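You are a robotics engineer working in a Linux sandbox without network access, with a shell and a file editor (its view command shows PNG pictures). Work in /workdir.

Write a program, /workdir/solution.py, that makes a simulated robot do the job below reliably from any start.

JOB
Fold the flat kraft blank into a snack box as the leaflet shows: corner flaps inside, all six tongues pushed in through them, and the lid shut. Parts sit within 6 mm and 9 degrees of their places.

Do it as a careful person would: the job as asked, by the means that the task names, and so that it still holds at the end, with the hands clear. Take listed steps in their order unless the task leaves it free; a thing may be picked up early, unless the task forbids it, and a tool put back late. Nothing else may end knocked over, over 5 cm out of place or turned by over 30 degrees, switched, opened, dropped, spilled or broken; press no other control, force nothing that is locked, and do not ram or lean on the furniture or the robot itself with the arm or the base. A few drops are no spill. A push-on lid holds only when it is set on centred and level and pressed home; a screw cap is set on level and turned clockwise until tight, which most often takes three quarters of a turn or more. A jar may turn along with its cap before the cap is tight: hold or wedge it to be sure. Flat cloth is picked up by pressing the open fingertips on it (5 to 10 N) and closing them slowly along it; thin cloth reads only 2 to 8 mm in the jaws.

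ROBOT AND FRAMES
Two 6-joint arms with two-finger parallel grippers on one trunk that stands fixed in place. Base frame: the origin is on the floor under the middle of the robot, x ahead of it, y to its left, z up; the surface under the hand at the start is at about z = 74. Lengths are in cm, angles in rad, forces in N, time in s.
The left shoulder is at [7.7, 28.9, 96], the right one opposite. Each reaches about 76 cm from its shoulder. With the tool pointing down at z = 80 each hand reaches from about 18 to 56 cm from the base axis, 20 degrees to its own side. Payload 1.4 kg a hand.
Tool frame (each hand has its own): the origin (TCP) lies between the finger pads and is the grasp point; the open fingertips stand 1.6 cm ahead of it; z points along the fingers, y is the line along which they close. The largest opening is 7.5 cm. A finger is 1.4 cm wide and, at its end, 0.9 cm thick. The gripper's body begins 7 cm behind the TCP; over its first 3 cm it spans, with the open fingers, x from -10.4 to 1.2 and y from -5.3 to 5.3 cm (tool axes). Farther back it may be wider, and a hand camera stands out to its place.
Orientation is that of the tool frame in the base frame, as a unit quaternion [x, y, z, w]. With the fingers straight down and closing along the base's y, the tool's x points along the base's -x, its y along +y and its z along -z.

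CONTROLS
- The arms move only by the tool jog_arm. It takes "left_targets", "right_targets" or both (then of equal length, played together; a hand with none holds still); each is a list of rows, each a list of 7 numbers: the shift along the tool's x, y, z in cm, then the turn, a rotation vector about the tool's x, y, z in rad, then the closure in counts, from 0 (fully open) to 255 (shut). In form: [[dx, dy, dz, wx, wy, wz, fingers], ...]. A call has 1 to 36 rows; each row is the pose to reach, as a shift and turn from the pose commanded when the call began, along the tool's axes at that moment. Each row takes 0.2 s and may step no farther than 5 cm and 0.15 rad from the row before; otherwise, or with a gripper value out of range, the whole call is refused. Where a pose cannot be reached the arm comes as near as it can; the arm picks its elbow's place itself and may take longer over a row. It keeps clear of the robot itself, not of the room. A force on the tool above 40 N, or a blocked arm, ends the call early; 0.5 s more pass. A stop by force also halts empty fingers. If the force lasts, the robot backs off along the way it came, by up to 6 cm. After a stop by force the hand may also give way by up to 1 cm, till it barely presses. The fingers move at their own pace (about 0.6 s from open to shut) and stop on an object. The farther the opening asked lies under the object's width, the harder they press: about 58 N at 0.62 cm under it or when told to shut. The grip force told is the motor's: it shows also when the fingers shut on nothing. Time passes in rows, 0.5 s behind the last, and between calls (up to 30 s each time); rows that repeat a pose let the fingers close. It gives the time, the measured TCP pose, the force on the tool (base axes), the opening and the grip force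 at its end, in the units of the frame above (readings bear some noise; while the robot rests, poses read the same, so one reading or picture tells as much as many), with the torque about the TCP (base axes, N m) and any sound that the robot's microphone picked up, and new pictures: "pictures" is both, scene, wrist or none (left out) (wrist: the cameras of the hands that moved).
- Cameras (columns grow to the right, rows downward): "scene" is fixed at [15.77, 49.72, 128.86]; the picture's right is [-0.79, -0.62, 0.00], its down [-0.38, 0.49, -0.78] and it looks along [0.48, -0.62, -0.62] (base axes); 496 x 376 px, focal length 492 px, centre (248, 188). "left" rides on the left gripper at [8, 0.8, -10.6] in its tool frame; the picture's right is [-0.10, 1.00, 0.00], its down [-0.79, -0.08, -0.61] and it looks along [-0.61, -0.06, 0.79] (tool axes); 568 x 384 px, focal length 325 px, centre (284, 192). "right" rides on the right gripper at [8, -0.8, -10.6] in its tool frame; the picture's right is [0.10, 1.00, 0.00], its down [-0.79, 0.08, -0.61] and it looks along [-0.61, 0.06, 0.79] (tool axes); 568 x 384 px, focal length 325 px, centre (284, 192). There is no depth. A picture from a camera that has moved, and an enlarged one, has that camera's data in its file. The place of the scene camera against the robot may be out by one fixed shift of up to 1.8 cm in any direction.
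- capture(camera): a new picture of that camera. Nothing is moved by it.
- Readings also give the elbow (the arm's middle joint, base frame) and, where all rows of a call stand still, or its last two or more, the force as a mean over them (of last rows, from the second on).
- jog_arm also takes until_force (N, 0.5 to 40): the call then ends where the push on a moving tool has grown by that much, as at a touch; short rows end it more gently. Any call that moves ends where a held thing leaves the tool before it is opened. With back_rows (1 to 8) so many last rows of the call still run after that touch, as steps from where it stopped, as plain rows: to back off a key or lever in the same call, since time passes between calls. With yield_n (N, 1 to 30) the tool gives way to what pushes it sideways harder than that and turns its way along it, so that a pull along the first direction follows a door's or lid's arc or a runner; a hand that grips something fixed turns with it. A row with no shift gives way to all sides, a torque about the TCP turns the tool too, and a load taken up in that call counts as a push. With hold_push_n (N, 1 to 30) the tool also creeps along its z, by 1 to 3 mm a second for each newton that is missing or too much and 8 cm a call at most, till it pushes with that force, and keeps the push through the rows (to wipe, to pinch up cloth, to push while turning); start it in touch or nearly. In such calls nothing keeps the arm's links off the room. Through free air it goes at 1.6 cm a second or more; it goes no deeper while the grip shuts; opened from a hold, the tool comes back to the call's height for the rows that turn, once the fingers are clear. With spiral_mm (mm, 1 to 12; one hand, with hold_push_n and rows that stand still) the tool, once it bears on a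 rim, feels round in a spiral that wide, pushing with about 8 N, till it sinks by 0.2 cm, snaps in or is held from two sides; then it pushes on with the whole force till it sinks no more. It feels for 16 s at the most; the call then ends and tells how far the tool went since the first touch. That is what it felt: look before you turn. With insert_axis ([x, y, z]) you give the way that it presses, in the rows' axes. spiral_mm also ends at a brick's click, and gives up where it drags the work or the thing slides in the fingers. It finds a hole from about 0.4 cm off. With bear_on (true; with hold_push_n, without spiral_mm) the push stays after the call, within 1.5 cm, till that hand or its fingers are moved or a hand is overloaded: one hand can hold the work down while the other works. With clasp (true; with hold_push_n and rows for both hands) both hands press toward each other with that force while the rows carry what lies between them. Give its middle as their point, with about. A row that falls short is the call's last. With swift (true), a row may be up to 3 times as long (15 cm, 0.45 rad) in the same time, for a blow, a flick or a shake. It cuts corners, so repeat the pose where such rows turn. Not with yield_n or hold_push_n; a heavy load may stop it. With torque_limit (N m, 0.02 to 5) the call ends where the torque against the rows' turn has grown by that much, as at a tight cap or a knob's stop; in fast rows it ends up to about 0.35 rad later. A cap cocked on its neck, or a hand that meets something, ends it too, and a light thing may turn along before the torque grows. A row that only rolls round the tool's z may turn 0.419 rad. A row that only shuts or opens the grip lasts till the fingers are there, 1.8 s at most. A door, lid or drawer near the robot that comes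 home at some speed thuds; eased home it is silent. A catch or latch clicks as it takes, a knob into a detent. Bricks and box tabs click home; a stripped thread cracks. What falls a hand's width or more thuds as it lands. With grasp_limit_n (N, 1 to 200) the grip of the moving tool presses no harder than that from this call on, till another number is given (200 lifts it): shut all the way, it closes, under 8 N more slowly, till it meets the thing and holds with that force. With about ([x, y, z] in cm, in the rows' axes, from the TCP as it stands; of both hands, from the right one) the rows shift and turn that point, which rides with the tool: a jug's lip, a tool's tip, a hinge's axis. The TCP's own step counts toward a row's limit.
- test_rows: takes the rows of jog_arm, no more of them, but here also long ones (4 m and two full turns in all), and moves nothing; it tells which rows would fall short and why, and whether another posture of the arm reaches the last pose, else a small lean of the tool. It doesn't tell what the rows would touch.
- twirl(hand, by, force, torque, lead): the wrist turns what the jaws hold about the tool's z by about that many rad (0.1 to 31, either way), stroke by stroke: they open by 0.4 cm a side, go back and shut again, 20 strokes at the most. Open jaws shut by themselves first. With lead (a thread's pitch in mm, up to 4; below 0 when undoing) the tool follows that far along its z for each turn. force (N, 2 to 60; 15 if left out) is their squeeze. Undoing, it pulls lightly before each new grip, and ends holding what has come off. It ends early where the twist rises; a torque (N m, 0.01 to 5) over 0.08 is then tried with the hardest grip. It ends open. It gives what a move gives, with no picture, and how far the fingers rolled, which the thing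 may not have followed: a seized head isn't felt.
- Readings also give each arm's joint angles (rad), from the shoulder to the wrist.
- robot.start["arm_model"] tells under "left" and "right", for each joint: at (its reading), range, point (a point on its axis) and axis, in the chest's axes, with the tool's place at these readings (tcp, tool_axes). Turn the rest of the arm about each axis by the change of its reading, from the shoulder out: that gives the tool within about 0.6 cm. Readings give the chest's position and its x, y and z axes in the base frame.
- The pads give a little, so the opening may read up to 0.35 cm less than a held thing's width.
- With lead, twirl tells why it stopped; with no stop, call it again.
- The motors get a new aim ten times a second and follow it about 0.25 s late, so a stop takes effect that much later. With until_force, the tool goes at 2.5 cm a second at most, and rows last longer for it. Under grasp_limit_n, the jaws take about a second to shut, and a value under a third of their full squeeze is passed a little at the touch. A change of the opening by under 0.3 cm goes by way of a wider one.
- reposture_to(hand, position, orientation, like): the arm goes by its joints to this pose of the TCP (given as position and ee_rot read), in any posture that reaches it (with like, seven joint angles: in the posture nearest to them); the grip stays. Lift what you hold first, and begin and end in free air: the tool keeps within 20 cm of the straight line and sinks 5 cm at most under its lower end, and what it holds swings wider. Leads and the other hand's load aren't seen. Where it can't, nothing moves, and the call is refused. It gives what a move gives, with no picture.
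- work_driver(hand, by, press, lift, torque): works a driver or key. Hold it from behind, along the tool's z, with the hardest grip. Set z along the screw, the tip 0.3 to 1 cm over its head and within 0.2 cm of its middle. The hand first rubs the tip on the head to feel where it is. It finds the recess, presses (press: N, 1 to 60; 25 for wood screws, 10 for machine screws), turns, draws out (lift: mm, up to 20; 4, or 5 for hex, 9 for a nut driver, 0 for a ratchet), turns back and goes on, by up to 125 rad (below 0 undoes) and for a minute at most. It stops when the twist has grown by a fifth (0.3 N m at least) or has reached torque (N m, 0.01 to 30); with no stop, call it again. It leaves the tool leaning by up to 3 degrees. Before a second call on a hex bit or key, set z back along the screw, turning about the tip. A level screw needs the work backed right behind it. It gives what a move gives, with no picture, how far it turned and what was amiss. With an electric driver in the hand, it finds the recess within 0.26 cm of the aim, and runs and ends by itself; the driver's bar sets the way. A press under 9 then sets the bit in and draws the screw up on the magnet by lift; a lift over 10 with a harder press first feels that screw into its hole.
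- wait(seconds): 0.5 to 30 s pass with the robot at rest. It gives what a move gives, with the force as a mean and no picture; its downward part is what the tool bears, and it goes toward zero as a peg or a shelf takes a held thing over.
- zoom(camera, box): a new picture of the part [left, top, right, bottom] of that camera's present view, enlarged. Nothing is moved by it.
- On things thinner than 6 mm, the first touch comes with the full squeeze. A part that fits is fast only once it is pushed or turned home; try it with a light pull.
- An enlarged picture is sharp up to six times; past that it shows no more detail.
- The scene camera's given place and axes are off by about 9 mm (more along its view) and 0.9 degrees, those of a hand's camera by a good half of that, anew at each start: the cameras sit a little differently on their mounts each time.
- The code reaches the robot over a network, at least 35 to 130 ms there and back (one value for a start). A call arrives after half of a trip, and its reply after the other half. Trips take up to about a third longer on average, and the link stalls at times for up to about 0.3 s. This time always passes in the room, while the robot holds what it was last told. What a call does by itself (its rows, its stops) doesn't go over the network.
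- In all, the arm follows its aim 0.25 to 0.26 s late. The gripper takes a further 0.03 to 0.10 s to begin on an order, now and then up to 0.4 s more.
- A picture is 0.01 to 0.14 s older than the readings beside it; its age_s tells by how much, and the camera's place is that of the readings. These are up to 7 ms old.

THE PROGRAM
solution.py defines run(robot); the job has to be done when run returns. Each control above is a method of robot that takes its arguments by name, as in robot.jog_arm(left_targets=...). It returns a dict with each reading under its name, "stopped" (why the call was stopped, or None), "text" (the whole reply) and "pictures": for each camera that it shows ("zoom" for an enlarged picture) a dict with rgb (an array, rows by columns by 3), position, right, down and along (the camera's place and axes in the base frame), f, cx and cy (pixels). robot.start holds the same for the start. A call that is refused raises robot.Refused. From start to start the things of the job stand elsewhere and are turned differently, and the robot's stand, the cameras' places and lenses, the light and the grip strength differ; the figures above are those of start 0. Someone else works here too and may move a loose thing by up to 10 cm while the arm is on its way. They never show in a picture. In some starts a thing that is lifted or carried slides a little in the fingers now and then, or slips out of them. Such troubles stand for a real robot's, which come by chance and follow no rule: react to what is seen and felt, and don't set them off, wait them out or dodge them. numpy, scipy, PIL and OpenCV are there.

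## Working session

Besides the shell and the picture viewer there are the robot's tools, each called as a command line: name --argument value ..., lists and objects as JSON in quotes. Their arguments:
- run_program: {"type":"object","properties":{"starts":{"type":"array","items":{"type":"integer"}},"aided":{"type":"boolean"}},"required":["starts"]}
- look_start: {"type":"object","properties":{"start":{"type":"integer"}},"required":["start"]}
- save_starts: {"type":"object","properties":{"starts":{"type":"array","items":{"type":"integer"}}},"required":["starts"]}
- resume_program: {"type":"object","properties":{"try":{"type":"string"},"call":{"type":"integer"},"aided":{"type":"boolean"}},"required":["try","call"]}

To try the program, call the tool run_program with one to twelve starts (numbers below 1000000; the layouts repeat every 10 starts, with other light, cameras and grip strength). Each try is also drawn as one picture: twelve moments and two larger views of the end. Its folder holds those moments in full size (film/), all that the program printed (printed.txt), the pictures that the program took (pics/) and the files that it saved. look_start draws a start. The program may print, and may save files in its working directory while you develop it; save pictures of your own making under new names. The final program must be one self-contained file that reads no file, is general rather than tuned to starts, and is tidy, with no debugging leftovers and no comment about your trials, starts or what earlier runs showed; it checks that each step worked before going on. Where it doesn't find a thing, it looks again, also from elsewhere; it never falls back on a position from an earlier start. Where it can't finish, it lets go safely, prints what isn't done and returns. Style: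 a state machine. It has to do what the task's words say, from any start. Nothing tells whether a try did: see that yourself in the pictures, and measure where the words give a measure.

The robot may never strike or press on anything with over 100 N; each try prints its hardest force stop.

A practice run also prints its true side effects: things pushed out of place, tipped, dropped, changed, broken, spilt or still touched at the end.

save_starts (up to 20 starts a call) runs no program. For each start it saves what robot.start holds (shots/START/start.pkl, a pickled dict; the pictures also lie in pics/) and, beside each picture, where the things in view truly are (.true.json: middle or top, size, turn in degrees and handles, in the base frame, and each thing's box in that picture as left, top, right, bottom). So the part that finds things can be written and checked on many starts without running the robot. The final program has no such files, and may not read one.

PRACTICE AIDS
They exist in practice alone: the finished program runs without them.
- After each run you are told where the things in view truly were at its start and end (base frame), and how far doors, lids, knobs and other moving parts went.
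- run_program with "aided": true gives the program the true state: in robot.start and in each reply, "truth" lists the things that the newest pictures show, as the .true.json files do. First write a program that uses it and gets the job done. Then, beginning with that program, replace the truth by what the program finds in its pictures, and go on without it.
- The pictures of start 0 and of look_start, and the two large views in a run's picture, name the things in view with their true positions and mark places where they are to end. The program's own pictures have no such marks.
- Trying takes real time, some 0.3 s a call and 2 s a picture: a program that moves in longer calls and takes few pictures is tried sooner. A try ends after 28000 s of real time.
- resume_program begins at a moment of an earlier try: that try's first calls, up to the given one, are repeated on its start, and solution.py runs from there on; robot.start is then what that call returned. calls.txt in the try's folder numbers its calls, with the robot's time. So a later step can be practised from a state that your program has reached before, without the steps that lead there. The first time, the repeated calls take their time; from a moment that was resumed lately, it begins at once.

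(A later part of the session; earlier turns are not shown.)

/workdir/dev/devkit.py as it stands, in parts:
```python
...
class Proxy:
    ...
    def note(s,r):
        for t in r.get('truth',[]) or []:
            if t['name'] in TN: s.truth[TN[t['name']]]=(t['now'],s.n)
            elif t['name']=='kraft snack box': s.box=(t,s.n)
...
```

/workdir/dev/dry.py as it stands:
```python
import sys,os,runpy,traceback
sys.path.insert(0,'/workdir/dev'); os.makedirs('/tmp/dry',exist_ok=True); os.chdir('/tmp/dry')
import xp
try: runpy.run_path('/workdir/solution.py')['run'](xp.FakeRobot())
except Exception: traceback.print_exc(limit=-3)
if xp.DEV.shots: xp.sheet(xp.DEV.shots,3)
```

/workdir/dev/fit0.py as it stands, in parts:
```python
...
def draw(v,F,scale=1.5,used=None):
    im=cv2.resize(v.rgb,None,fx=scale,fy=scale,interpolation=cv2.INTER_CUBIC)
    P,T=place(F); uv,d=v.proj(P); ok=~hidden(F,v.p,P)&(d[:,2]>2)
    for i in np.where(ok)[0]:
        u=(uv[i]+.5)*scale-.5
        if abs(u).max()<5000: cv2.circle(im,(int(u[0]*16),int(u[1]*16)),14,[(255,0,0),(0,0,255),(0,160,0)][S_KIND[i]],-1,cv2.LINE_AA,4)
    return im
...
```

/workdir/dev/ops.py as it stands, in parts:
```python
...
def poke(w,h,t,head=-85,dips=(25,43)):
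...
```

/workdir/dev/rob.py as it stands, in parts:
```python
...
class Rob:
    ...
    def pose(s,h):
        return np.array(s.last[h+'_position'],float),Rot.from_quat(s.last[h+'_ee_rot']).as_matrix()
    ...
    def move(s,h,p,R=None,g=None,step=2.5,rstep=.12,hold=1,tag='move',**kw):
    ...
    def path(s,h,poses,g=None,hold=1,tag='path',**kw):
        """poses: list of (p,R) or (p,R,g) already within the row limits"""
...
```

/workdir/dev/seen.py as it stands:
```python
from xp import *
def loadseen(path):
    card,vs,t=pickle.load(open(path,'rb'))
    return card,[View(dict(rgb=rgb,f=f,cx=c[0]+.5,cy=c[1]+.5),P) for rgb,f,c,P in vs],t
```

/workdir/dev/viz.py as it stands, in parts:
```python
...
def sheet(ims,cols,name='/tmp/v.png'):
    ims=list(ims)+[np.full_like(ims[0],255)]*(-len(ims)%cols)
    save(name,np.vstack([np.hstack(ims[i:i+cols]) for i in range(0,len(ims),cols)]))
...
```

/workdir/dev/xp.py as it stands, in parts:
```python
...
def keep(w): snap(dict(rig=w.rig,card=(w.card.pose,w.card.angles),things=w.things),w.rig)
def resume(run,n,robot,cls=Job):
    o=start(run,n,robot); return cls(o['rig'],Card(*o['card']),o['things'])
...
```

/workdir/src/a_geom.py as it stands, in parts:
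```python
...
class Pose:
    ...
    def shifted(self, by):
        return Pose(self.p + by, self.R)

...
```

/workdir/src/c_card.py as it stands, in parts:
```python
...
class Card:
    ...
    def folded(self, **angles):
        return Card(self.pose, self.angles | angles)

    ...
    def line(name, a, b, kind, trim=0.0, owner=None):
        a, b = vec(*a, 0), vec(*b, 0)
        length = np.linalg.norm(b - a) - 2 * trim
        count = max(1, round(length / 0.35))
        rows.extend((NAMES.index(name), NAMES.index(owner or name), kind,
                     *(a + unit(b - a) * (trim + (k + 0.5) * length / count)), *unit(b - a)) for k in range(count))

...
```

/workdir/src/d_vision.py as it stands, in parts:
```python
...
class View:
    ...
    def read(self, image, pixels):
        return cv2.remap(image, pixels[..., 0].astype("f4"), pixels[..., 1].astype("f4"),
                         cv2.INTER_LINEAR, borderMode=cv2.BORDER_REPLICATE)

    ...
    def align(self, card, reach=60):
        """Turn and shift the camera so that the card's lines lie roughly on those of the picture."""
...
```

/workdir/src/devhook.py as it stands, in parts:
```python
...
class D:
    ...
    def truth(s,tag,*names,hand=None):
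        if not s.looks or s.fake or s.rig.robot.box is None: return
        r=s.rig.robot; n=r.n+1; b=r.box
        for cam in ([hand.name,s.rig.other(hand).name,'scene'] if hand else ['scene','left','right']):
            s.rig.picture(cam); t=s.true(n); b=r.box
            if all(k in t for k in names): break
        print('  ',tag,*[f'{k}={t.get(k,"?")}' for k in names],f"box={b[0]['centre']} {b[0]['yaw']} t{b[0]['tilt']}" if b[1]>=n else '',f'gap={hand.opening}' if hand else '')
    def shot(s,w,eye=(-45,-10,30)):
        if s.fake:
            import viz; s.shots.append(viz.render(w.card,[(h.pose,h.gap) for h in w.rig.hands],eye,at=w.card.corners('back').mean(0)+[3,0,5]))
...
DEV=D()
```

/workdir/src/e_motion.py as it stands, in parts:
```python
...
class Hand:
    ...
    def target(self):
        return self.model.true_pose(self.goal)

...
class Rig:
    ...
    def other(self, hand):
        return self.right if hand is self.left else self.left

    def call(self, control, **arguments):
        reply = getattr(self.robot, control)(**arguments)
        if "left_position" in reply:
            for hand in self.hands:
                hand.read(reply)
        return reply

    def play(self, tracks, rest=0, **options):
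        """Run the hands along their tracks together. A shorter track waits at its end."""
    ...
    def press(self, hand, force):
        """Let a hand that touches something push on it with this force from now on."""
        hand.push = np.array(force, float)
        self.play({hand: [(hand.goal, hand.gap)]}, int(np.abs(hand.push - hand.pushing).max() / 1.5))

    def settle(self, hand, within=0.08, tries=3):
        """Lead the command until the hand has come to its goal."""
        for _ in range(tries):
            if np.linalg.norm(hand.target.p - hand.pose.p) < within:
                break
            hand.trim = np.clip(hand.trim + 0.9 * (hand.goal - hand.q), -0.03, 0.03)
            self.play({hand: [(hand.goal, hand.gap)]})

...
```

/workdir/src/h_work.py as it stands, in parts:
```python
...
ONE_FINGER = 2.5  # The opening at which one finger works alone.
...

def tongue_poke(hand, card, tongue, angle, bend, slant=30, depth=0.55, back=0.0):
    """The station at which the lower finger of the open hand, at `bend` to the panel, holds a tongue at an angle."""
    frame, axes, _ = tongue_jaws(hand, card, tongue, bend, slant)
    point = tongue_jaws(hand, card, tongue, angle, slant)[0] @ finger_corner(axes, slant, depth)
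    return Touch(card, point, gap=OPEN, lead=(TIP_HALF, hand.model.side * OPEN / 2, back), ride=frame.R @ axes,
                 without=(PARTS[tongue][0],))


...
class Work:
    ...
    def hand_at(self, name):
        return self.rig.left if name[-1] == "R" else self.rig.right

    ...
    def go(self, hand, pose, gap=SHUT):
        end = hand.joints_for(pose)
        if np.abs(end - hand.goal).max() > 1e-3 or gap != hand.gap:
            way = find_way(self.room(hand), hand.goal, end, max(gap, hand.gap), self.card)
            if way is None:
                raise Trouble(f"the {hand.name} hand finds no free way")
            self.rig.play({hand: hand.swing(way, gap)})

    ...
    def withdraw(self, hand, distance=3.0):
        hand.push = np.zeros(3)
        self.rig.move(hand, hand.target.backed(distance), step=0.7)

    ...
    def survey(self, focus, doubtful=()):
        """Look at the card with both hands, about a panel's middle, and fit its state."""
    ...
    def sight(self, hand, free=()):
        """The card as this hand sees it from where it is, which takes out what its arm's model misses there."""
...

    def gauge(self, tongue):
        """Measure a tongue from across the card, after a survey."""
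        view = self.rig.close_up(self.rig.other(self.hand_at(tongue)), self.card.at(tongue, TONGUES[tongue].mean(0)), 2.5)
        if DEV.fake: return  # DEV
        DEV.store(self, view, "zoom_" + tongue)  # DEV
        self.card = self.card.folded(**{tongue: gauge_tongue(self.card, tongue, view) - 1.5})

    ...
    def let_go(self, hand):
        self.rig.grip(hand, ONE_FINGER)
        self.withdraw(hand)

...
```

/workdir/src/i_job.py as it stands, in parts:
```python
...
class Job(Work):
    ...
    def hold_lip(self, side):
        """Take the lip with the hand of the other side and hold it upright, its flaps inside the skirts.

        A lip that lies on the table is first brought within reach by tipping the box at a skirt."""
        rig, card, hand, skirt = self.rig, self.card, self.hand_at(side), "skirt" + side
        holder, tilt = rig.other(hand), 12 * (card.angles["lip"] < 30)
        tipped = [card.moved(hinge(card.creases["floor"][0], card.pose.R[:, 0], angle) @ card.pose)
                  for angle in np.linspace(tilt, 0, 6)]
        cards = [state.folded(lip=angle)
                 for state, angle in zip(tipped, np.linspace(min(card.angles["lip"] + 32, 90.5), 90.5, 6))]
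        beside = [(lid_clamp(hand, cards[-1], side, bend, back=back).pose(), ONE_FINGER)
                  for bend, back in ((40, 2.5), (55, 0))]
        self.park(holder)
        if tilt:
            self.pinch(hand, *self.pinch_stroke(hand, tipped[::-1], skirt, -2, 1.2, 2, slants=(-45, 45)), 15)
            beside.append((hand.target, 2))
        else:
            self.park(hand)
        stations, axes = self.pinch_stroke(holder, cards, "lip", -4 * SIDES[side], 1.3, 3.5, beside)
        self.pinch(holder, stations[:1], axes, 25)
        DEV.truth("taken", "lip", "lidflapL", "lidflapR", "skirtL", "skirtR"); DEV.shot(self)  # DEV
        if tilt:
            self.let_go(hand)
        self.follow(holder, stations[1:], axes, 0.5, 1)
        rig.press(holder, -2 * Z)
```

```bash
cd /workdir; python3 - <<'E'
s=open('src/h_work.py').read()
s=s.replace("angle, bend, slant=30, depth=0.55, back=0.0):","angle, bend=69, slant=25, depth=0.5, back=0.0):")
s=s.replace('''    def gauge(self, tongue):''','''    def poke(self, tongue, force=3.5):
        """Push a skirt's tongue in through the flap behind it, while the other hand holds the lip."""
        rig, hand, skirt, before = self.rig, self.hand_at(tongue), PARTS[tongue][0], self.card
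        holder, inward = rig.other(hand), -hand.model.side * Y
        self.go(hand, tongue_poke(hand, before.folded(**{skirt: 90}), tongue, 0, back=2.5).pose(), OPEN)
        rig.settle(hand)
        seen = self.sight(hand, [skirt])
        upright = seen.folded(**{skirt: 90})
        first = tongue_poke(hand, seen, tongue, 0).point - tongue_poke(hand, upright, tongue, 0).point
        rig.move(hand, tongue_poke(hand, upright, tongue, 0).pose().shifted(first - 0.3 * inward), step=0.4, rest=1)
        rig.settle(hand)
        rig.press(holder, -12 * Z)
        for angle in (0, 20, 40, 55, 69):
            touch = tongue_poke(hand, upright, tongue, angle)
            share = min(1, 0.4 + angle / 30)
            hand.push = force * share * (max(0.5, np.cos(np.radians(angle))) * inward + np.sin(np.radians(angle)) * Z)
            holder.push = -12 * Z - 0.7 * (hand.push @ inward) * inward
            rig.play({hand: hand.line([touch.pose()], 0.1), holder: [(holder.goal, SHUT)]}, 2)
            DEV.note("poke", angle, hand.pose.p - hand.target.p, holder.pose.p - holder.target.p)  # DEV
        DEV.truth("poked", "lip", skirt, tongue, "lidflap" + skirt[-1], hand=hand); DEV.shot(self)  # DEV
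        rig.call("wait", seconds=2)
        hand.push, holder.push = 0 * Z, -5 * Z
        rig.play({hand: hand.line([tongue_poke(hand, upright, tongue, 45).pose()], 0.1), holder: [(holder.goal, SHUT)]}, 3)
        self.withdraw(hand)
        self.card = before.folded(**{tongue: 38})

    def gauge(self, tongue):''')
open('src/h_work.py','w').write(s)
s=open('src/i_job.py').read()
s=s.replace('''[(lid_clamp(hand, cards[-1], side, bend, back=back).pose(), ONE_FINGER)
                  for bend, back in ((40, 2.5), (55, 0))]''','''[(tongue_poke(hand, cards[-1], "lidtongue" + side, 69).pose(), OPEN)]''')
open('src/i_job.py','w').write(s)
E
cat > solution.py <<'E'
import sys
sys.path.insert(0,'/workdir/dev')
from xp import *
def run(robot):
    w=resume('060_start7',620,robot); DEV.verbose=DEV.fake
    w.survey('lid',[]); rig=w.rig
    for _ in range(5):
        a=w.card.angles
        todo=[(w.set_skirt,'skirt'+n) for n in 'LR' if not 82<=a['skirt'+n]<=90]+[(w.set_lid_flap,'lidflap'+n) for n in 'LR' if not max(88,a['skirt'+n]+2)<=a['lidflap'+n]<=98]
        if not todo: break
        print('STATE',todo[0][1],round(a[todo[0][1]],1)); todo[0][0](todo[0][1]); keep(w)
    else: return
    for s in 'RL':
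        w.hold_lip(s); keep(w)
        N=("lip", "lidflap"+s, "skirt"+s, "lidtongue"+s)
        h=w.hand_at(s); o=rig.other(h)
        DEV.truth('held',"lidflapL",'skirtL',"lidflapR",'skirtR','lip')
        w.poke('lidtongue'+s)
        DEV.truth('out',*N,hand=h); keep(w)
        rig.press(o,0*Z); w.let_go(o)
        DEV.truth('free',*N,hand=h)
        w.survey('lid',['lip']); w.gauge('lidtongue'+s); keep(w)
        if w.card.angles['lip']<75: break
E
python3 dev/dry.py | grep -v -E 'SNAP|-65, (78|62), 0|edge|begun|risen|poke '
```

```text
   choose L (-6, 45, -8) -0.2/-0.5
   choose R (-40, 41, 60) -0.1/-0.4
   choose L (-92, 60, -1) -0.3/-0.9
```

resume_program --try "060_start7" --call 620 --aided true

```text
start 7: the program ran to its end; ended at 1497 s after 188 calls; force stops 0; side effects: none; picture: runs/062_start7/film.png
truly, at the start (base frame, cm): kraft snack box middle [44.6, -4.2, 74.0], turned -1.0 degrees; kraft snack box left back tongue middle [33.1, 0.0, 75.0], turned to -0.0 degrees (shut 65.0, open 0.0); kraft snack box left lid skirt middle [36.1, 13.9, 74.3], turned to 12.0 degrees (shut 90.0, open 0.0); kraft snack box left back corner flap middle [36.3, 4.5, 74.0], turned to 0.0 degrees (shut 90.0, open 0.0); kraft snack box left lid tongue middle [35.9, 17.7, 74.4], turned to -0.0 degrees (shut 36.0, open 0.0); kraft snack box left front corner flap middle [34.7, -12.6, 74.7], turned to -0.0 degrees (shut 90.0, open 0.0); kraft snack box left front tongue middle [32.9, -7.8, 75.0], turned to -0.0 degrees (shut 65.0, open 0.0); kraft snack box left lid corner flap middle [36.1, 21.2, 74.3], turned to -0.0 degrees (shut 90.0, open 0.0); kraft snack box left wall middle [34.7, -4.0, 74.7], turned to 11.9 degrees (shut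 90.0, open 0.0); kraft snack box front wall middle [44.3, -13.0, 74.7], turned to 11.8 degrees (shut 90.0, open 0.0); kraft snack box lid middle [45.0, 13.7, 74.0], turned to -0.0 degrees (shut 90.0, open 0.0); kraft snack box back wall middle [44.8, 4.7, 74.0], turned to -0.0 degrees (shut 90.0, open 0.0); large gold collar middle [43.5, -30.0, 75.7], turned -90.0 degrees; kraft snack box lid lip middle [45.2, 21.0, 74.4], turned to 12.0 degrees (shut 90.0, open 0.0); kraft snack box right front corner flap middle [54.0, -13.1, 74.7], turned to -0.0 degrees (shut 90.0, open 0.0); kraft snack box right back corner flap middle [53.2, 4.0, 74.0], turned to 0.0 degrees (shut 90.0, open 0.0)
truly, at the end (base frame, cm): kraft snack box middle [58.1, -0.9, 79.7], turned 89.0 degrees; kraft snack box left lid tongue middle [41.8, -7.8, 75.9], turned to 40.1 degrees (shut 36.0, open 0.0); kraft snack box left lid corner flap middle [41.1, -7.8, 75.7], turned to 93.6 degrees (shut 90.0, open 0.0); kraft snack box right lid tongue middle [42.1, 6.6, 75.9], turned to 41.1 degrees (shut 36.0, open 0.0); kraft snack box left lid skirt middle [45.5, -8.2, 75.5], turned to 89.1 degrees (shut 90.0, open 0.0); kraft snack box right lid corner flap middle [41.5, 6.8, 75.7], turned to 92.5 degrees (shut 90.0, open 0.0); kraft snack box right lid skirt middle [45.9, 6.9, 75.5], turned to 90.3 degrees (shut 90.0, open 0.0); kraft snack box right front corner flap middle [55.3, 5.9, 82.8], turned to 90.2 degrees (shut 90.0, open 0.0); kraft snack box right wall middle [55.3, 6.0, 79.8], turned to 90.1 degrees (shut 90.0, open 0.0); kraft snack box front wall middle [55.1, -0.9, 85.6], turned to 88.2 degrees (shut 90.0, open 0.0); kraft snack box left front corner flap middle [55.0, -7.6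, 82.8], turned to 89.8 degrees (shut 90.0, open 0.0); kraft snack box lid lip middle [39.6, -0.5, 75.5], turned to 83.3 degrees (shut 90.0, open 0.0); kraft snack box right back tongue middle [53.0, 5.4, 76.0], turned to 62.1 degrees (shut 65.0, open 0.0); kraft snack box left wall middle [54.9, -7.8, 79.8], turned to 90.1 degrees (shut 90.0, open 0.0); kraft snack box left back tongue middle [52.7, -7.0, 76.0], turned to 61.5 degrees (shut 65.0, open 0.0); kraft snack box lid middle [45.7, -0.6, 74.0], turned to -0.0 degrees (shut 90.0, open 0.0)
truly, parts that move: kraft snack box left back tongue turns from 65 (shut) to 0 (open) degrees: -0 at the start, -0 to 61.5 on the way, 61.5 at the end; kraft snack box left lid skirt turns from 90 (shut) to 0 (open) degrees: 12 at the start, 12 to 90.9 on the way, 89.1 at the end; kraft snack box left back corner flap turns from 90 (shut) to 0 (open) degrees: 0 at the start, 0 to 89.8 on the way, 89.6 at the end; kraft snack box left lid tongue turns from 36 (shut) to 0 (open) degrees: -0 at the start, -0 to 72.1 on the way, 40.1 at the end; kraft snack box left front corner flap turns from 90 (shut) to 0 (open) degrees: -0 at the start, -0 to 89.9 on the way, 89.8 at the end; kraft snack box left front tongue turns from 65 (shut) to 0 (open) degrees: -0 at the start, -0 to 61.5 on the way, 61.5 at the end; kraft snack box left lid corner flap turns from 90 (shut) to 0 (open) degrees: -0 at the start, -0 to 160.5 on the way, 93.6 at the end; kraft snack box left wall turns from 90 (shut) to 0 (open) degrees: 11.9 at the start, 11.9 to 90.3 on the way, 90.1 at the end
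5(61) backtongueR=65(62)
SNAP 062_start7 call 704 
STATE lidflapR 6.1
   edge 3 -0.12 -0.05
   begun -0.09 0.14
   risen 0.92 0.04
   over lidflapR=158.3 box=[58.2, -1.1, 79.7] 88.0 t88 
  SEEN 728 t=203 (1222, 1447) [63.  -0.5] 88.3 frontflapL=85(90) backtongueL=65(61) lidflapR=93 backtongueR=65(62)
SNAP 062_start7 call 728 
   taken lip=36.4 lidflapL=94.7 lidflapR=92.1 skirtL=87.2 skirtR=84.8 box=[59.2, -1.1, 79.7] 88.0 t77 
SNAP 062_start7 call 742 
   held lidflapL=94.7 skirtL=87.2 lidflapR=92.1 skirtR=83.8 lip=90.3 box=[58.1, -0.9, 79.8] 89.0 t88 
   sight (571, 690) [0.06 0.08 0.04] 84.8
   poke 0 [-0.15 -0.18  0.07] [-0.29 -0.04 -0.23]
   poke 20 [-0.22 -0.42  0.25] [-0.3   0.05 -0.19]
   poke 40 [-0.18 -0.28  0.23] [-0.29  0.03 -0.2 ]
   poke 55 [-0.14 -0.2   0.16] [-0.27 -0.02 -0.21]
   poke 69 [-0.11 -0.17  0.11] [-0.26 -0.03 -0.2 ]
   poked lip=90.8 skirtR=90.9 lidtongueR=74.0 lidflapR=93.3 box=[58.1, -1.1, 79.8] 88.0 t88 gap=7.49
   out lip=90.7 lidflapR=92.2 skirtR=90.3 lidtongueR=41.3 box=[58.1, -1.1, 79.8] 88.0 t88 gap=7.47
SNAP 062_start7 call 760 
   free lip=83.3 lidflapR=92.5 skirtR=90.3 lidtongueR=41.4 box=[58.1, -1.0, 79.7] 88.0 t88 gap=7.47
  SEEN 770 t=266 (1110, 1336) [62.9 -0.4] 89.0 lip=84 frontflapL=85(90) fronttongueL=65(62) backtongueL=65(61) skirtR=90 lidflapR=91(92) backtongueR=65(62) lidtongueR=38(41)
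   gauge lidtongueR 104 8.93
SNAP 062_start7 call 771 
   taken lip=90.3 lidflapL=94.7 lidflapR=92.3 skirtL=87.2 skirtR=90.3 box=[58.1, -0.9, 79.8] 89.0 t88 
SNAP 062_start7 call 780 
   held lidflapL=94.7 skirtL=87.2 lidflapR=92.2 skirtR=90.3 lip=90.5 box=[58.1, -0.9, 79.8] 89.0 t88 
   sight (581, 684) [-0.01  0.23 -0.07] 86.9
   poke 0 [-0.21  0.19  0.04] [-0.2  -0.01 -0.36]
   poke 20 [-0.31  0.49  0.27] [-0.2  -0.11 -0.35]
   poke 40 [-0.28  0.35  0.23] [-0.2  -0.07 -0.35]
   poke 55 [-0.26  0.26  0.15] [-0.18 -0.06 -0.35]
   poke 69 [-0.27  0.19  0.07] [-0.14 -0.02 -0.35]
   poked lip=91.3 skirtL=90.9 lidtongueL=72.0 lidflapL=94.9 box=[58.1, -0.9, 79.8] 89.0 t87 gap=7.53
   out lip=90.7 lidflapL=94.8 skirtL=90.1 lidtongueL=40.2 box=[58.0, -0.9, 79.7] 89.0 t88 gap=7.53
SNAP 062_start7 call 797 
   free lip=83.3 lidflapL=93.6 skirtL=89.1 lidtongueL=40.1 box=[58.1, -0.9, 79.7] 89.0 t88 gap=7.53
  SEEN 807 t=309 (1135, 1374) [62.9 -0.2] 89.3 lip=84 frontflapL=85(90) fronttongueL=65(62) backtongueL=65(62) frontflapR=87(90) lidflapR=93 backtongueR=65(62) lidtongueR=103(41)
   gauge lidtongueL 47 11.43
SNAP 062_start7 call 808
```

```bash
cd /workdir; cat > /tmp/s3.py <<'E'
import sys; sys.path.insert(0,'/workdir/dev')
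from seen import *
ims=[]
for p in sorted(glob.glob('runs/062_start7/zoom_lid*.pkl')):
    card,views,t=loadseen(p); v=views[0]; n=p.split('_')[-2]
    ims.append(v.rgb.copy())
    v.align(card); v=Fit(card,[v],STILL,{},(0.3,0.3,0.3,1,1,1),(20,14,10,7,5)).views[0]
    ims.append(draw(v,card.folded(**{n:t[n]})))
sheet(ims,2)
E
python3 /tmp/s3.py
```

```text
(no output)
```

View /tmp/v.png

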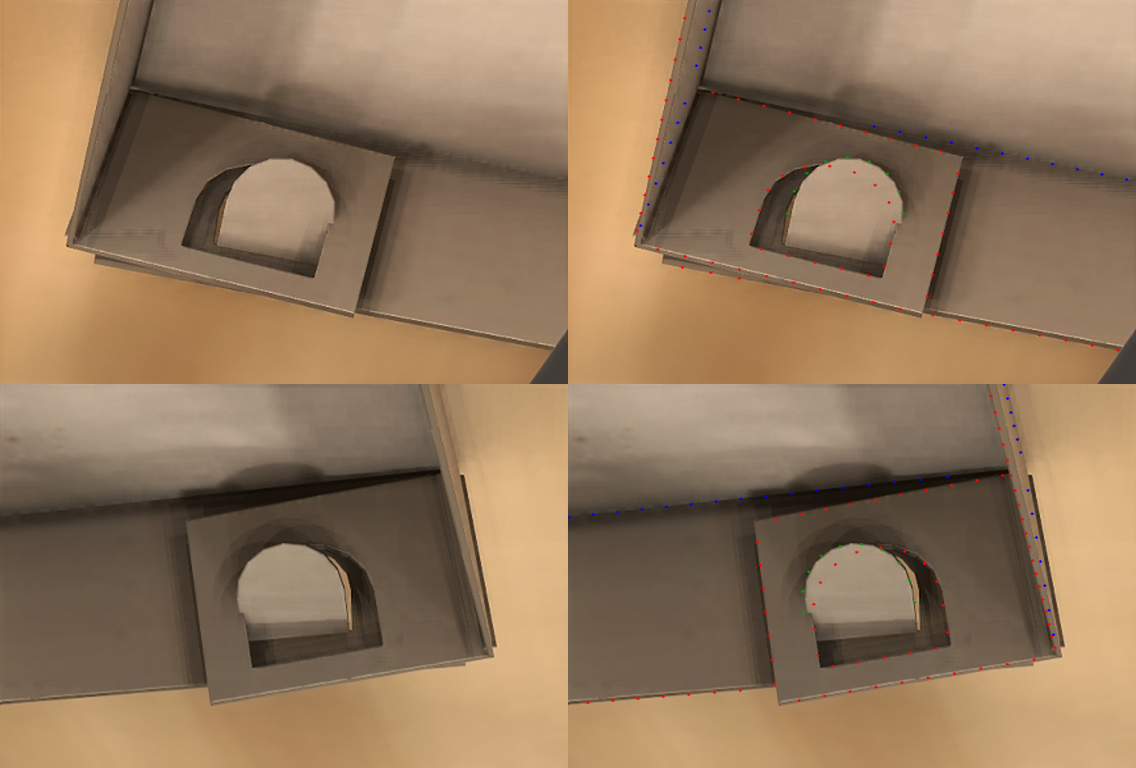

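```bash
cd /workdir; ls; wc -l src/*.py dev/*.py solution.py; cat solution.py
```

```text
dev
pics
runs
shots
solution.py
src
start0
    85 src/a_geom.py
   104 src/b_arm.py
   145 src/c_card.py
   247 src/d_vision.py
    41 src/devhook.py
   171 src/e_motion.py
    68 src/f_calib.py
   230 src/g_plan.py
   463 src/h_work.py
   162 src/i_job.py
    19 dev/an_cal.py
    39 dev/an_err.py
    36 dev/an_tip.py
    21 dev/clearlib.py
    40 dev/des.py
    53 dev/devkit.py
     6 dev/dry.py
    43 dev/exp_flap.py
    51 dev/exp_hook.py
    28 dev/exp_latch.py
    49 dev/exp_place.py
    41 dev/exp_side.py
    78 dev/fit0.py
    26 dev/fit_clear.py
    30 dev/fit_clear2.py
    31 dev/gen_clear.py
    35 dev/kin.py
    82 dev/model.py
    14 dev/mont.py
    86 dev/ops.py
     6 dev/re_seen.py
    79 dev/rob.py
     4 dev/seen.py
    16 dev/top.py
    38 dev/viz.py
    62 dev/xp.py
    23 solution.py
  2752 total
import sys
sys.path.insert(0,'/workdir/dev')
from xp import *
def run(robot):
    w=resume('060_start7',620,robot); DEV.verbose=DEV.fake
    w.survey('lid',[]); rig=w.rig
    for _ in range(5):
        a=w.card.angles
        todo=[(w.set_skirt,'skirt'+n) for n in 'LR' if not 82<=a['skirt'+n]<=90]+[(w.set_lid_flap,'lidflap'+n) for n in 'LR' if not max(88,a['skirt'+n]+2)<=a['lidflap'+n]<=98]
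        if not todo: break
        print('STATE',todo[0][1],round(a[todo[0][1]],1)); todo[0][0](todo[0][1]); keep(w)
    else: return
    for s in 'RL':
        w.hold_lip(s); keep(w)
        N=("lip", "lidflap"+s, "skirt"+s, "lidtongue"+s)
        h=w.hand_at(s); o=rig.other(h)
        DEV.truth('held',"lidflapL",'skirtL',"lidflapR",'skirtR','lip')
        w.poke('lidtongue'+s)
        DEV.truth('out',*N,hand=h); keep(w)
        rig.press(o,0*Z); w.let_go(o)
        DEV.truth('free',*N,hand=h)
        w.survey('lid',['lip']); w.gauge('lidtongue'+s); keep(w)
        if w.card.angles['lip']<75: break
```

```bash
cd /workdir; cat src/a_geom.py src/b_arm.py src/c_card.py
```

```text
from devhook import DEV  # DEV
from copy import copy
from itertools import product

import cv2
import numpy as np
from scipy.ndimage import gaussian_filter1d, maximum_filter
from scipy.sparse.csgraph import dijkstra
from scipy.spatial.transform import Rotation

# ---------------------------------------------------------------- geometry

X, Y, Z = np.eye(3)
TABLE = 74.0


def vec(*parts):
    return np.array(parts, float)


def unit(v):
    v = np.asarray(v, float)
    return v / np.linalg.norm(v)


def skew(v):
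    return np.array([[0, -v[2], v[1]], [v[2], 0, -v[0]], [-v[1], v[0], 0.0]])


def rot(v):
    """The rotation matrix of a rotation vector."""
    angle = np.linalg.norm(v)
    if angle < 1e-12:
        return np.eye(3)
    k = skew(np.asarray(v) / angle)
    return np.eye(3) + np.sin(angle) * k + (1 - np.cos(angle)) * k @ k


def rotvec(matrix):
    return Rotation.from_matrix(matrix).as_rotvec()


def turn(axis, degrees):
    return rot(unit(axis) * np.radians(degrees))


class Pose:
    """A rigid frame. `a @ b` chains frames, or carries points out of frame a."""

    def __init__(self, p=(0, 0, 0), R=np.eye(3)):
        self.p, self.R = np.array(p, float), np.array(R, float)

    def __matmul__(self, other):
        if isinstance(other, Pose):
            return Pose(self.p + self.R @ other.p, self.R @ other.R)
        return np.asarray(other, float) @ self.R.T + self.p

    def inv(self):
        return Pose(-self.R.T @ self.p, self.R.T)

    def shifted(self, by):
        return Pose(self.p + by, self.R)

    def backed(self, distance):
        return self.shifted(-distance * self.R[:, 2])

    def toward(self, other, share):
        return Pose(self.p + share * (other.p - self.p), self.R @ rot(share * rotvec(self.R.T @ other.R)))

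    def gap(self, other):
        return np.linalg.norm(other.p - self.p), np.linalg.norm(rotvec(self.R.T @ other.R))


def hinge(point, axis, degrees):
    R = turn(axis, degrees)
    return Pose(point - R @ point, R)


def aim(z, x=None, y=None):
    """Tool axes with the fingers along z, and x or y as near as can be to the one given."""
    z = unit(z)
    if x is None:
        x = np.cross(y, z)
    x = unit(x - z * np.dot(x, z))
    return np.c_[x, np.cross(z, x), z]
from a_geom import *  # DEV

# ---------------------------------------------------------------- arm model

TIP = 1.6  # Hand poses in this program are those of the fingertips, this far ahead of the TCP.
JOINT_LOW = vec(-2.583, -1.536, 0.035, -1.536, 0.035, -2.059)
JOINT_HIGH = vec(3.019, 2.059, 3.054, 1.536, 3.107, 2.059)
JOINT_SQUARE = vec(0, 0, np.pi / 2, np.pi / 2, np.pi / 2, 0)
UPPER_ARM, FOREARM, FOREARM_RISE, WRIST_DROP = 26.4, 24.5, 6.0, 7.4
WRIST_IN_HAND = vec(-4.4, 0, -16.625 - TIP)
LINK_MASS = vec(0, 1.47, 0.98, 0.47, 0.4, 0.6)
DOWN = np.diag([-1.0, 1, -1])

# What is calibrated: joint zeros, shift and turn of the arm's foot, sag per N m, shift and turn of the camera.
ZEROS, FOOT, SAG, MOUNT = slice(0, 6), slice(6, 12), slice(12, 16), slice(16, 22)
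CAL_MEAN = np.r_[np.zeros(12), np.radians([0.05, 0.05, 0.5, 0.3]), np.zeros(6)]
CAL_SPREAD = np.r_[np.radians([1.5, 1.5, 1.5, 3, 3, 3]), 1, 1, 0.7, np.radians([0.6, 0.8, 0.5]),
                   np.radians([0.1, 0.15, 0.3, 0.3]), 0.4, 0.4, 0.7, np.radians([0.7, 0.7, 0.7])]


class ArmModel:
    """Kinematics of one arm, both as its motors read and, after calibration, as it truly is."""

    def __init__(self, side):
        self.side = side
        y = 30.0 * side
        self.points = np.array([[6, y, 91.9], [8, y, 96], [8, y, 122.4],
                                [32.5, y, 128.4], [36.45, y, 121], [32.5, y, 117.5]])
        self.axes = np.array([-side * Z, Y, Y, Y, side * X, side * Z])
        self.square = Pose((28.1, y, 104.375 - TIP), DOWN)
        self.cal = CAL_MEAN.copy()
        self.mount = Pose()

    def forward(self, q):
        """The hand's pose, and each joint's point and axis."""
        R, t, points, axes = np.eye(3), np.zeros(3), [], []
        for point, axis, angle in zip(self.points, self.axes, q - JOINT_SQUARE):
            points.append(R @ point + t)
            axes.append(R @ axis)
            step = rot(axis * angle)
            R, t = R @ step, t + R @ (point - step @ point)
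        return Pose(t, R) @ self.square, np.array(points), np.array(axes)

    def inverse(self, p, R):
        """Joint angles for hand places p and axes R, one or many. They are NaN beyond the arm's length."""
        wrist = p + R @ WRIST_IN_HAND - vec(6, 30 * self.side, 96)
        swing = np.arctan2(wrist[..., 1], wrist[..., 0])
        c, s = np.cos(swing)[..., None], np.sin(swing)[..., None]
        ahead, aside, above = c * R[..., 0, :] + s * R[..., 1, :], c * R[..., 1, :] - s * R[..., 0, :], R[..., 2, :]
        pitch, yaw = np.arctan2(-ahead[..., 2], -above[..., 2]), np.arcsin(np.clip(aside[..., 2], -1, 1))
        lead = np.cos(pitch)[..., None] * ahead - np.sin(pitch)[..., None] * above
        out = np.hypot(wrist[..., 0], wrist[..., 1]) - 2 + WRIST_DROP * np.sin(pitch)
        up = wrist[..., 2] + WRIST_DROP * np.cos(pitch)
        fore, span = np.hypot(FOREARM, FOREARM_RISE), np.hypot(out, up)
        with np.errstate(invalid="ignore"):
            elbow = np.arccos((UPPER_ARM ** 2 + fore ** 2 - span ** 2) / (2 * UPPER_ARM * fore))
            shoulder = np.arctan2(out, up) - np.arcsin(fore * np.sin(elbow) / span)
        bend = np.pi / 2 - elbow + np.arctan2(FOREARM_RISE, FOREARM)
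        roll = np.arctan2(-lead[..., 1], -lead[..., 0])
        return JOINT_SQUARE + np.stack([-self.side * swing, shoulder, bend, pitch - shoulder - bend,
                                        self.side * yaw, self.side * roll], -1)

    def load(self, q):
        """Gravity's torque on joints 2 to 5."""
        pose, points, axes = self.forward(q)
        centres = np.array([points[0], (points[1] + points[2]) / 2, (points[2] + points[3]) / 2,
                            points[4], points[5], pose @ (-4, 0, -10.6)])
        return np.array([-0.0981 * np.cross(LINK_MASS[j:] @ (centres[j:] - points[j]), Z) @ axes[j]
                         for j in range(1, 5)])

    def slack(self, q):
        return self.cal[ZEROS] + np.r_[0, self.cal[SAG] * (self.load(q) - vec(10.5, 4.8, 0, 0)), 0]

    def foot(self):
        R = rot(self.cal[FOOT][3:])
        return Pose(self.points[0] - R @ self.points[0] + self.cal[FOOT][:3], R)

    def true_pose(self, q):
        return self.foot() @ self.forward(q + self.slack(q))[0]

    def joints_for(self, pose, margin=0.03):
        """The motor angles that truly bring the hand to a pose, or None."""
        pose = self.foot().inv() @ pose
        q = self.inverse(pose.p, pose.R)
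        if np.isnan(q).any():
            return None
        q = q - self.slack(q - self.cal[ZEROS])
        return q if np.all(q > JOINT_LOW + margin) and np.all(q < JOINT_HIGH - margin) else None

    def camera_in_hand(self):
        return Pose(self.mount.p + self.cal[MOUNT][:3], rot(self.cal[MOUNT][3:]) @ self.mount.R)

    def camera(self, q):
        return self.true_pose(q) @ self.camera_in_hand()

    def camera_slopes(self, q):
        """How the camera shifts and turns, in base axes, with each calibrated number."""
        hand, points, axes = self.forward(q + self.slack(q))
        eye = hand @ self.camera_in_hand().p
        joints = np.r_[np.cross(axes, eye - points).T, axes.T]
        none = np.zeros((3, 3))
        foot = np.block([[np.eye(3), -skew(eye - self.points[0])], [none, np.eye(3)]])
        sag = joints[:, 1:5] * (self.load(q) - vec(10.5, 4.8, 0, 0))
        return np.c_[joints, foot, sag, np.block([[hand.R, none], [none, hand.R]])]
from b_arm import *  # DEV

# ---------------------------------------------------------------- the card

# The blank's plan, in cm: the origin is the middle of the floor, x runs to the right wall, y to the lid.
# Each part has its parent, a point of its crease, the way it lies from there and its rectangle.
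PARTS = {
    "back": (None, (0, 0), (0, 0), (-6.77, 6.77, 5.7, 12.1)),
    "floor": ("back", (0, 5.7), (0, -1), (-6.9, 6.9, -5.7, 5.7)),
    "front": ("floor", (0, -5.7), (0, -1), (-6.77, 6.77, -12.0, -5.7)),
    "lid": ("back", (0, 12.1), (0, 1), (-7.53, 7.53, 12.1, 23.9)),
    "lip": ("lid", (0, 23.9), (0, 1), (-7.38, 7.38, 23.9, 26.8)),
}
SIDES = {"L": -1, "R": 1}
HOLES, TONGUES = {}, {}


def d_shape(middle, way, width, length):
    """The outline of a hole or tongue, from the middle of its straight side."""
    middle, way, radius = vec(*middle), vec(*way), width / 2
    across = vec(way[1], -way[0]) * radius
    arc = [middle + way * (length - radius + radius * np.sin(a)) + across * np.cos(a)
           for a in np.linspace(0, np.pi, 9)]
    return np.array([middle + across] + arc + [middle - across])


def add_side(n, s):
    for name, parent, near, far, low, high in (
            ("wall", "floor", 6.9, 13.2, -5.7, 5.7), ("frontflap", "front", 6.77, 12.27, -11.9, -5.85),
            ("backflap", "back", 6.77, 10.17, 5.85, 11.9), ("skirt", "lid", 7.53, 10.43, 12.4, 23.88),
            ("lidflap", "lip", 7.38, 11.0, 24.02, 26.77)):
        PARTS[name + n] = (parent, (s * near, (low + high) / 2), (s, 0), (*sorted((s * near, s * far)), low, high))
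    for name, parent, x, y, width, length in (
            ("fronttongue", "wall", 12.37, -3.9, 1.84, 1.71), ("backtongue", "wall", 12.37, 3.9, 1.84, 1.71),
            ("lidtongue", "skirt", 9.86, 21.72, 1.46, 1.35)):
        PARTS[name + n] = (parent + n, (s * x, y), (-s, 0), None)
        TONGUES[name + n] = d_shape((s * x, y), (-s, 0), width, length)
    HOLES["frontflap" + n] = d_shape((s * 8.57, -11.39), (0, 1), 2.1, 2.04)
    HOLES["backflap" + n] = d_shape((s * 8.57, 11.39), (0, -1), 2.1, 2.04)
    HOLES["lidflap" + n] = d_shape((s * 9.54, 26.37), (0, -1), 1.7, 1.65)


for side_name, side_sign in SIDES.items():
    add_side(side_name, side_sign)
NAMES = list(PARTS)
PANELS = [name for name in NAMES if PARTS[name][3]]
AS_CUT = dict.fromkeys(NAMES, 0.0) | dict.fromkeys(("front", "wallL", "wallR", "skirtL", "skirtR", "lip"), 12.0)


def creases_to(name):
    return [name] + creases_to(PARTS[name][0]) if PARTS[name][0] else []


MOVED_BY = np.array([[crease in creases_to(name) for crease in NAMES] for name in NAMES], float)


class Card:
    """The card's state: the pose of its back wall's plane and the angle of every crease, in degrees."""

    def __init__(self, pose, angles):
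        self.pose, self.angles = pose, dict(angles)
        self.frames, self.creases = {"back": pose}, {"back": (pose.p, np.zeros(3))}
        for name in NAMES[1:]:
            parent, point, way, _ = PARTS[name]
            point, axis, frame = vec(*point, 0), vec(way[1], -way[0], 0), self.frames[parent]
            self.frames[name] = frame @ hinge(point, axis, angles[name])
            self.creases[name] = (frame @ point, frame.R @ axis)

    def folded(self, **angles):
        return Card(self.pose, self.angles | angles)

    def moved(self, pose):
        return Card(pose, self.angles)

    def at(self, name, point, off=0.0):
        """Where a point of a part is, or a point so far off its inner face."""
        return self.frames[name] @ (*point, off)

    def corners(self, name):
        x0, x1, y0, y1 = PARTS[name][3]
        return self.frames[name] @ [(x0, y0, 0), (x1, y0, 0), (x1, y1, 0), (x0, y1, 0)]

    def hides(self, eye, points, margin=0.12):
        """Which points lie behind a panel, seen from the eye."""
        hidden = np.zeros(len(points), bool)
        for name in PANELS:
            x0, x1, y0, y1 = PARTS[name][3]
            back = self.frames[name].inv()
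            start, ends = back @ eye, back @ points
            crossing = (start[2] * ends[:, 2] < 0) & (np.abs(ends[:, 2]) > 0.06)
            share = start[2] / np.where(crossing, start[2] - ends[:, 2], 1)
            x, y = (start[:2] + (ends[:, :2] - start[:2]) * share[:, None]).T
            hidden |= crossing & (x > x0 - margin) & (x < x1 + margin) & (y > y0 - margin) & (y < y1 + margin)
        return hidden

    def edge_points(self):
        """Points along all edges and creases, and the direction of the line at each."""
        R = np.array([self.frames[name].R for name in NAMES])[EDGE_PART]
        p = np.array([self.frames[name].p for name in NAMES])[EDGE_PART]
        return np.einsum("nij,nj->ni", R, EDGE_POINT) + p, np.einsum("nij,nj->ni", R, EDGE_WAY)

    def free_edges(self):
        """Which edge points show as a step in brightness rather than as a dark groove."""
        bent = np.array([name in TONGUES and self.angles[name] > 12 for name in NAMES])
        return (EDGE_KIND == RIM) | bent[EDGE_OWNER]


RIM, CREASE, SLIT = range(3)


def trace_edges():
    rows = []

    def line(name, a, b, kind, trim=0.0, owner=None):
        a, b = vec(*a, 0), vec(*b, 0)
        length = np.linalg.norm(b - a) - 2 * trim
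        count = max(1, round(length / 0.35))
        rows.extend((NAMES.index(name), NAMES.index(owner or name), kind,
                     *(a + unit(b - a) * (trim + (k + 0.5) * length / count)), *unit(b - a)) for k in range(count))

    def on_crease(name, middle, axis):
        _, point, way, _ = PARTS[name]
        return way[axis] != 0 and abs(middle[axis] - point[axis]) < 0.01

    for name in PANELS:
        x0, x1, y0, y1 = PARTS[name][3]
        ring = [(x0, y0), (x1, y0), (x1, y1), (x0, y1), (x0, y0)]
        for a, b in zip(ring, ring[1:]):
            middle, axis = (vec(*a) + b) / 2, int(a[1] == b[1])
            if on_crease(name, middle, axis):
                line(name, a, b, CREASE, 0.12)
            elif not any(PARTS[child][0] == name and on_crease(child, middle, axis) for child in PANELS):
                line(name, a, b, RIM, 0.12)
    for name, outline in HOLES.items():
        for a, b in zip(outline, np.roll(outline, 1, 0)):
            line(name, a, b, RIM)
    for name, outline in TONGUES.items():
        for a, b in zip(outline, outline[1:]):
            line(name, a, b, SLIT)
            line(PARTS[name][0], b, a, SLIT, owner=name)
    rows = np.array(rows)
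    return *rows[:, :3].astype(int).T, rows[:, 3:6], rows[:, 6:]


EDGE_PART, EDGE_OWNER, EDGE_KIND, EDGE_POINT, EDGE_WAY = trace_edges()
```

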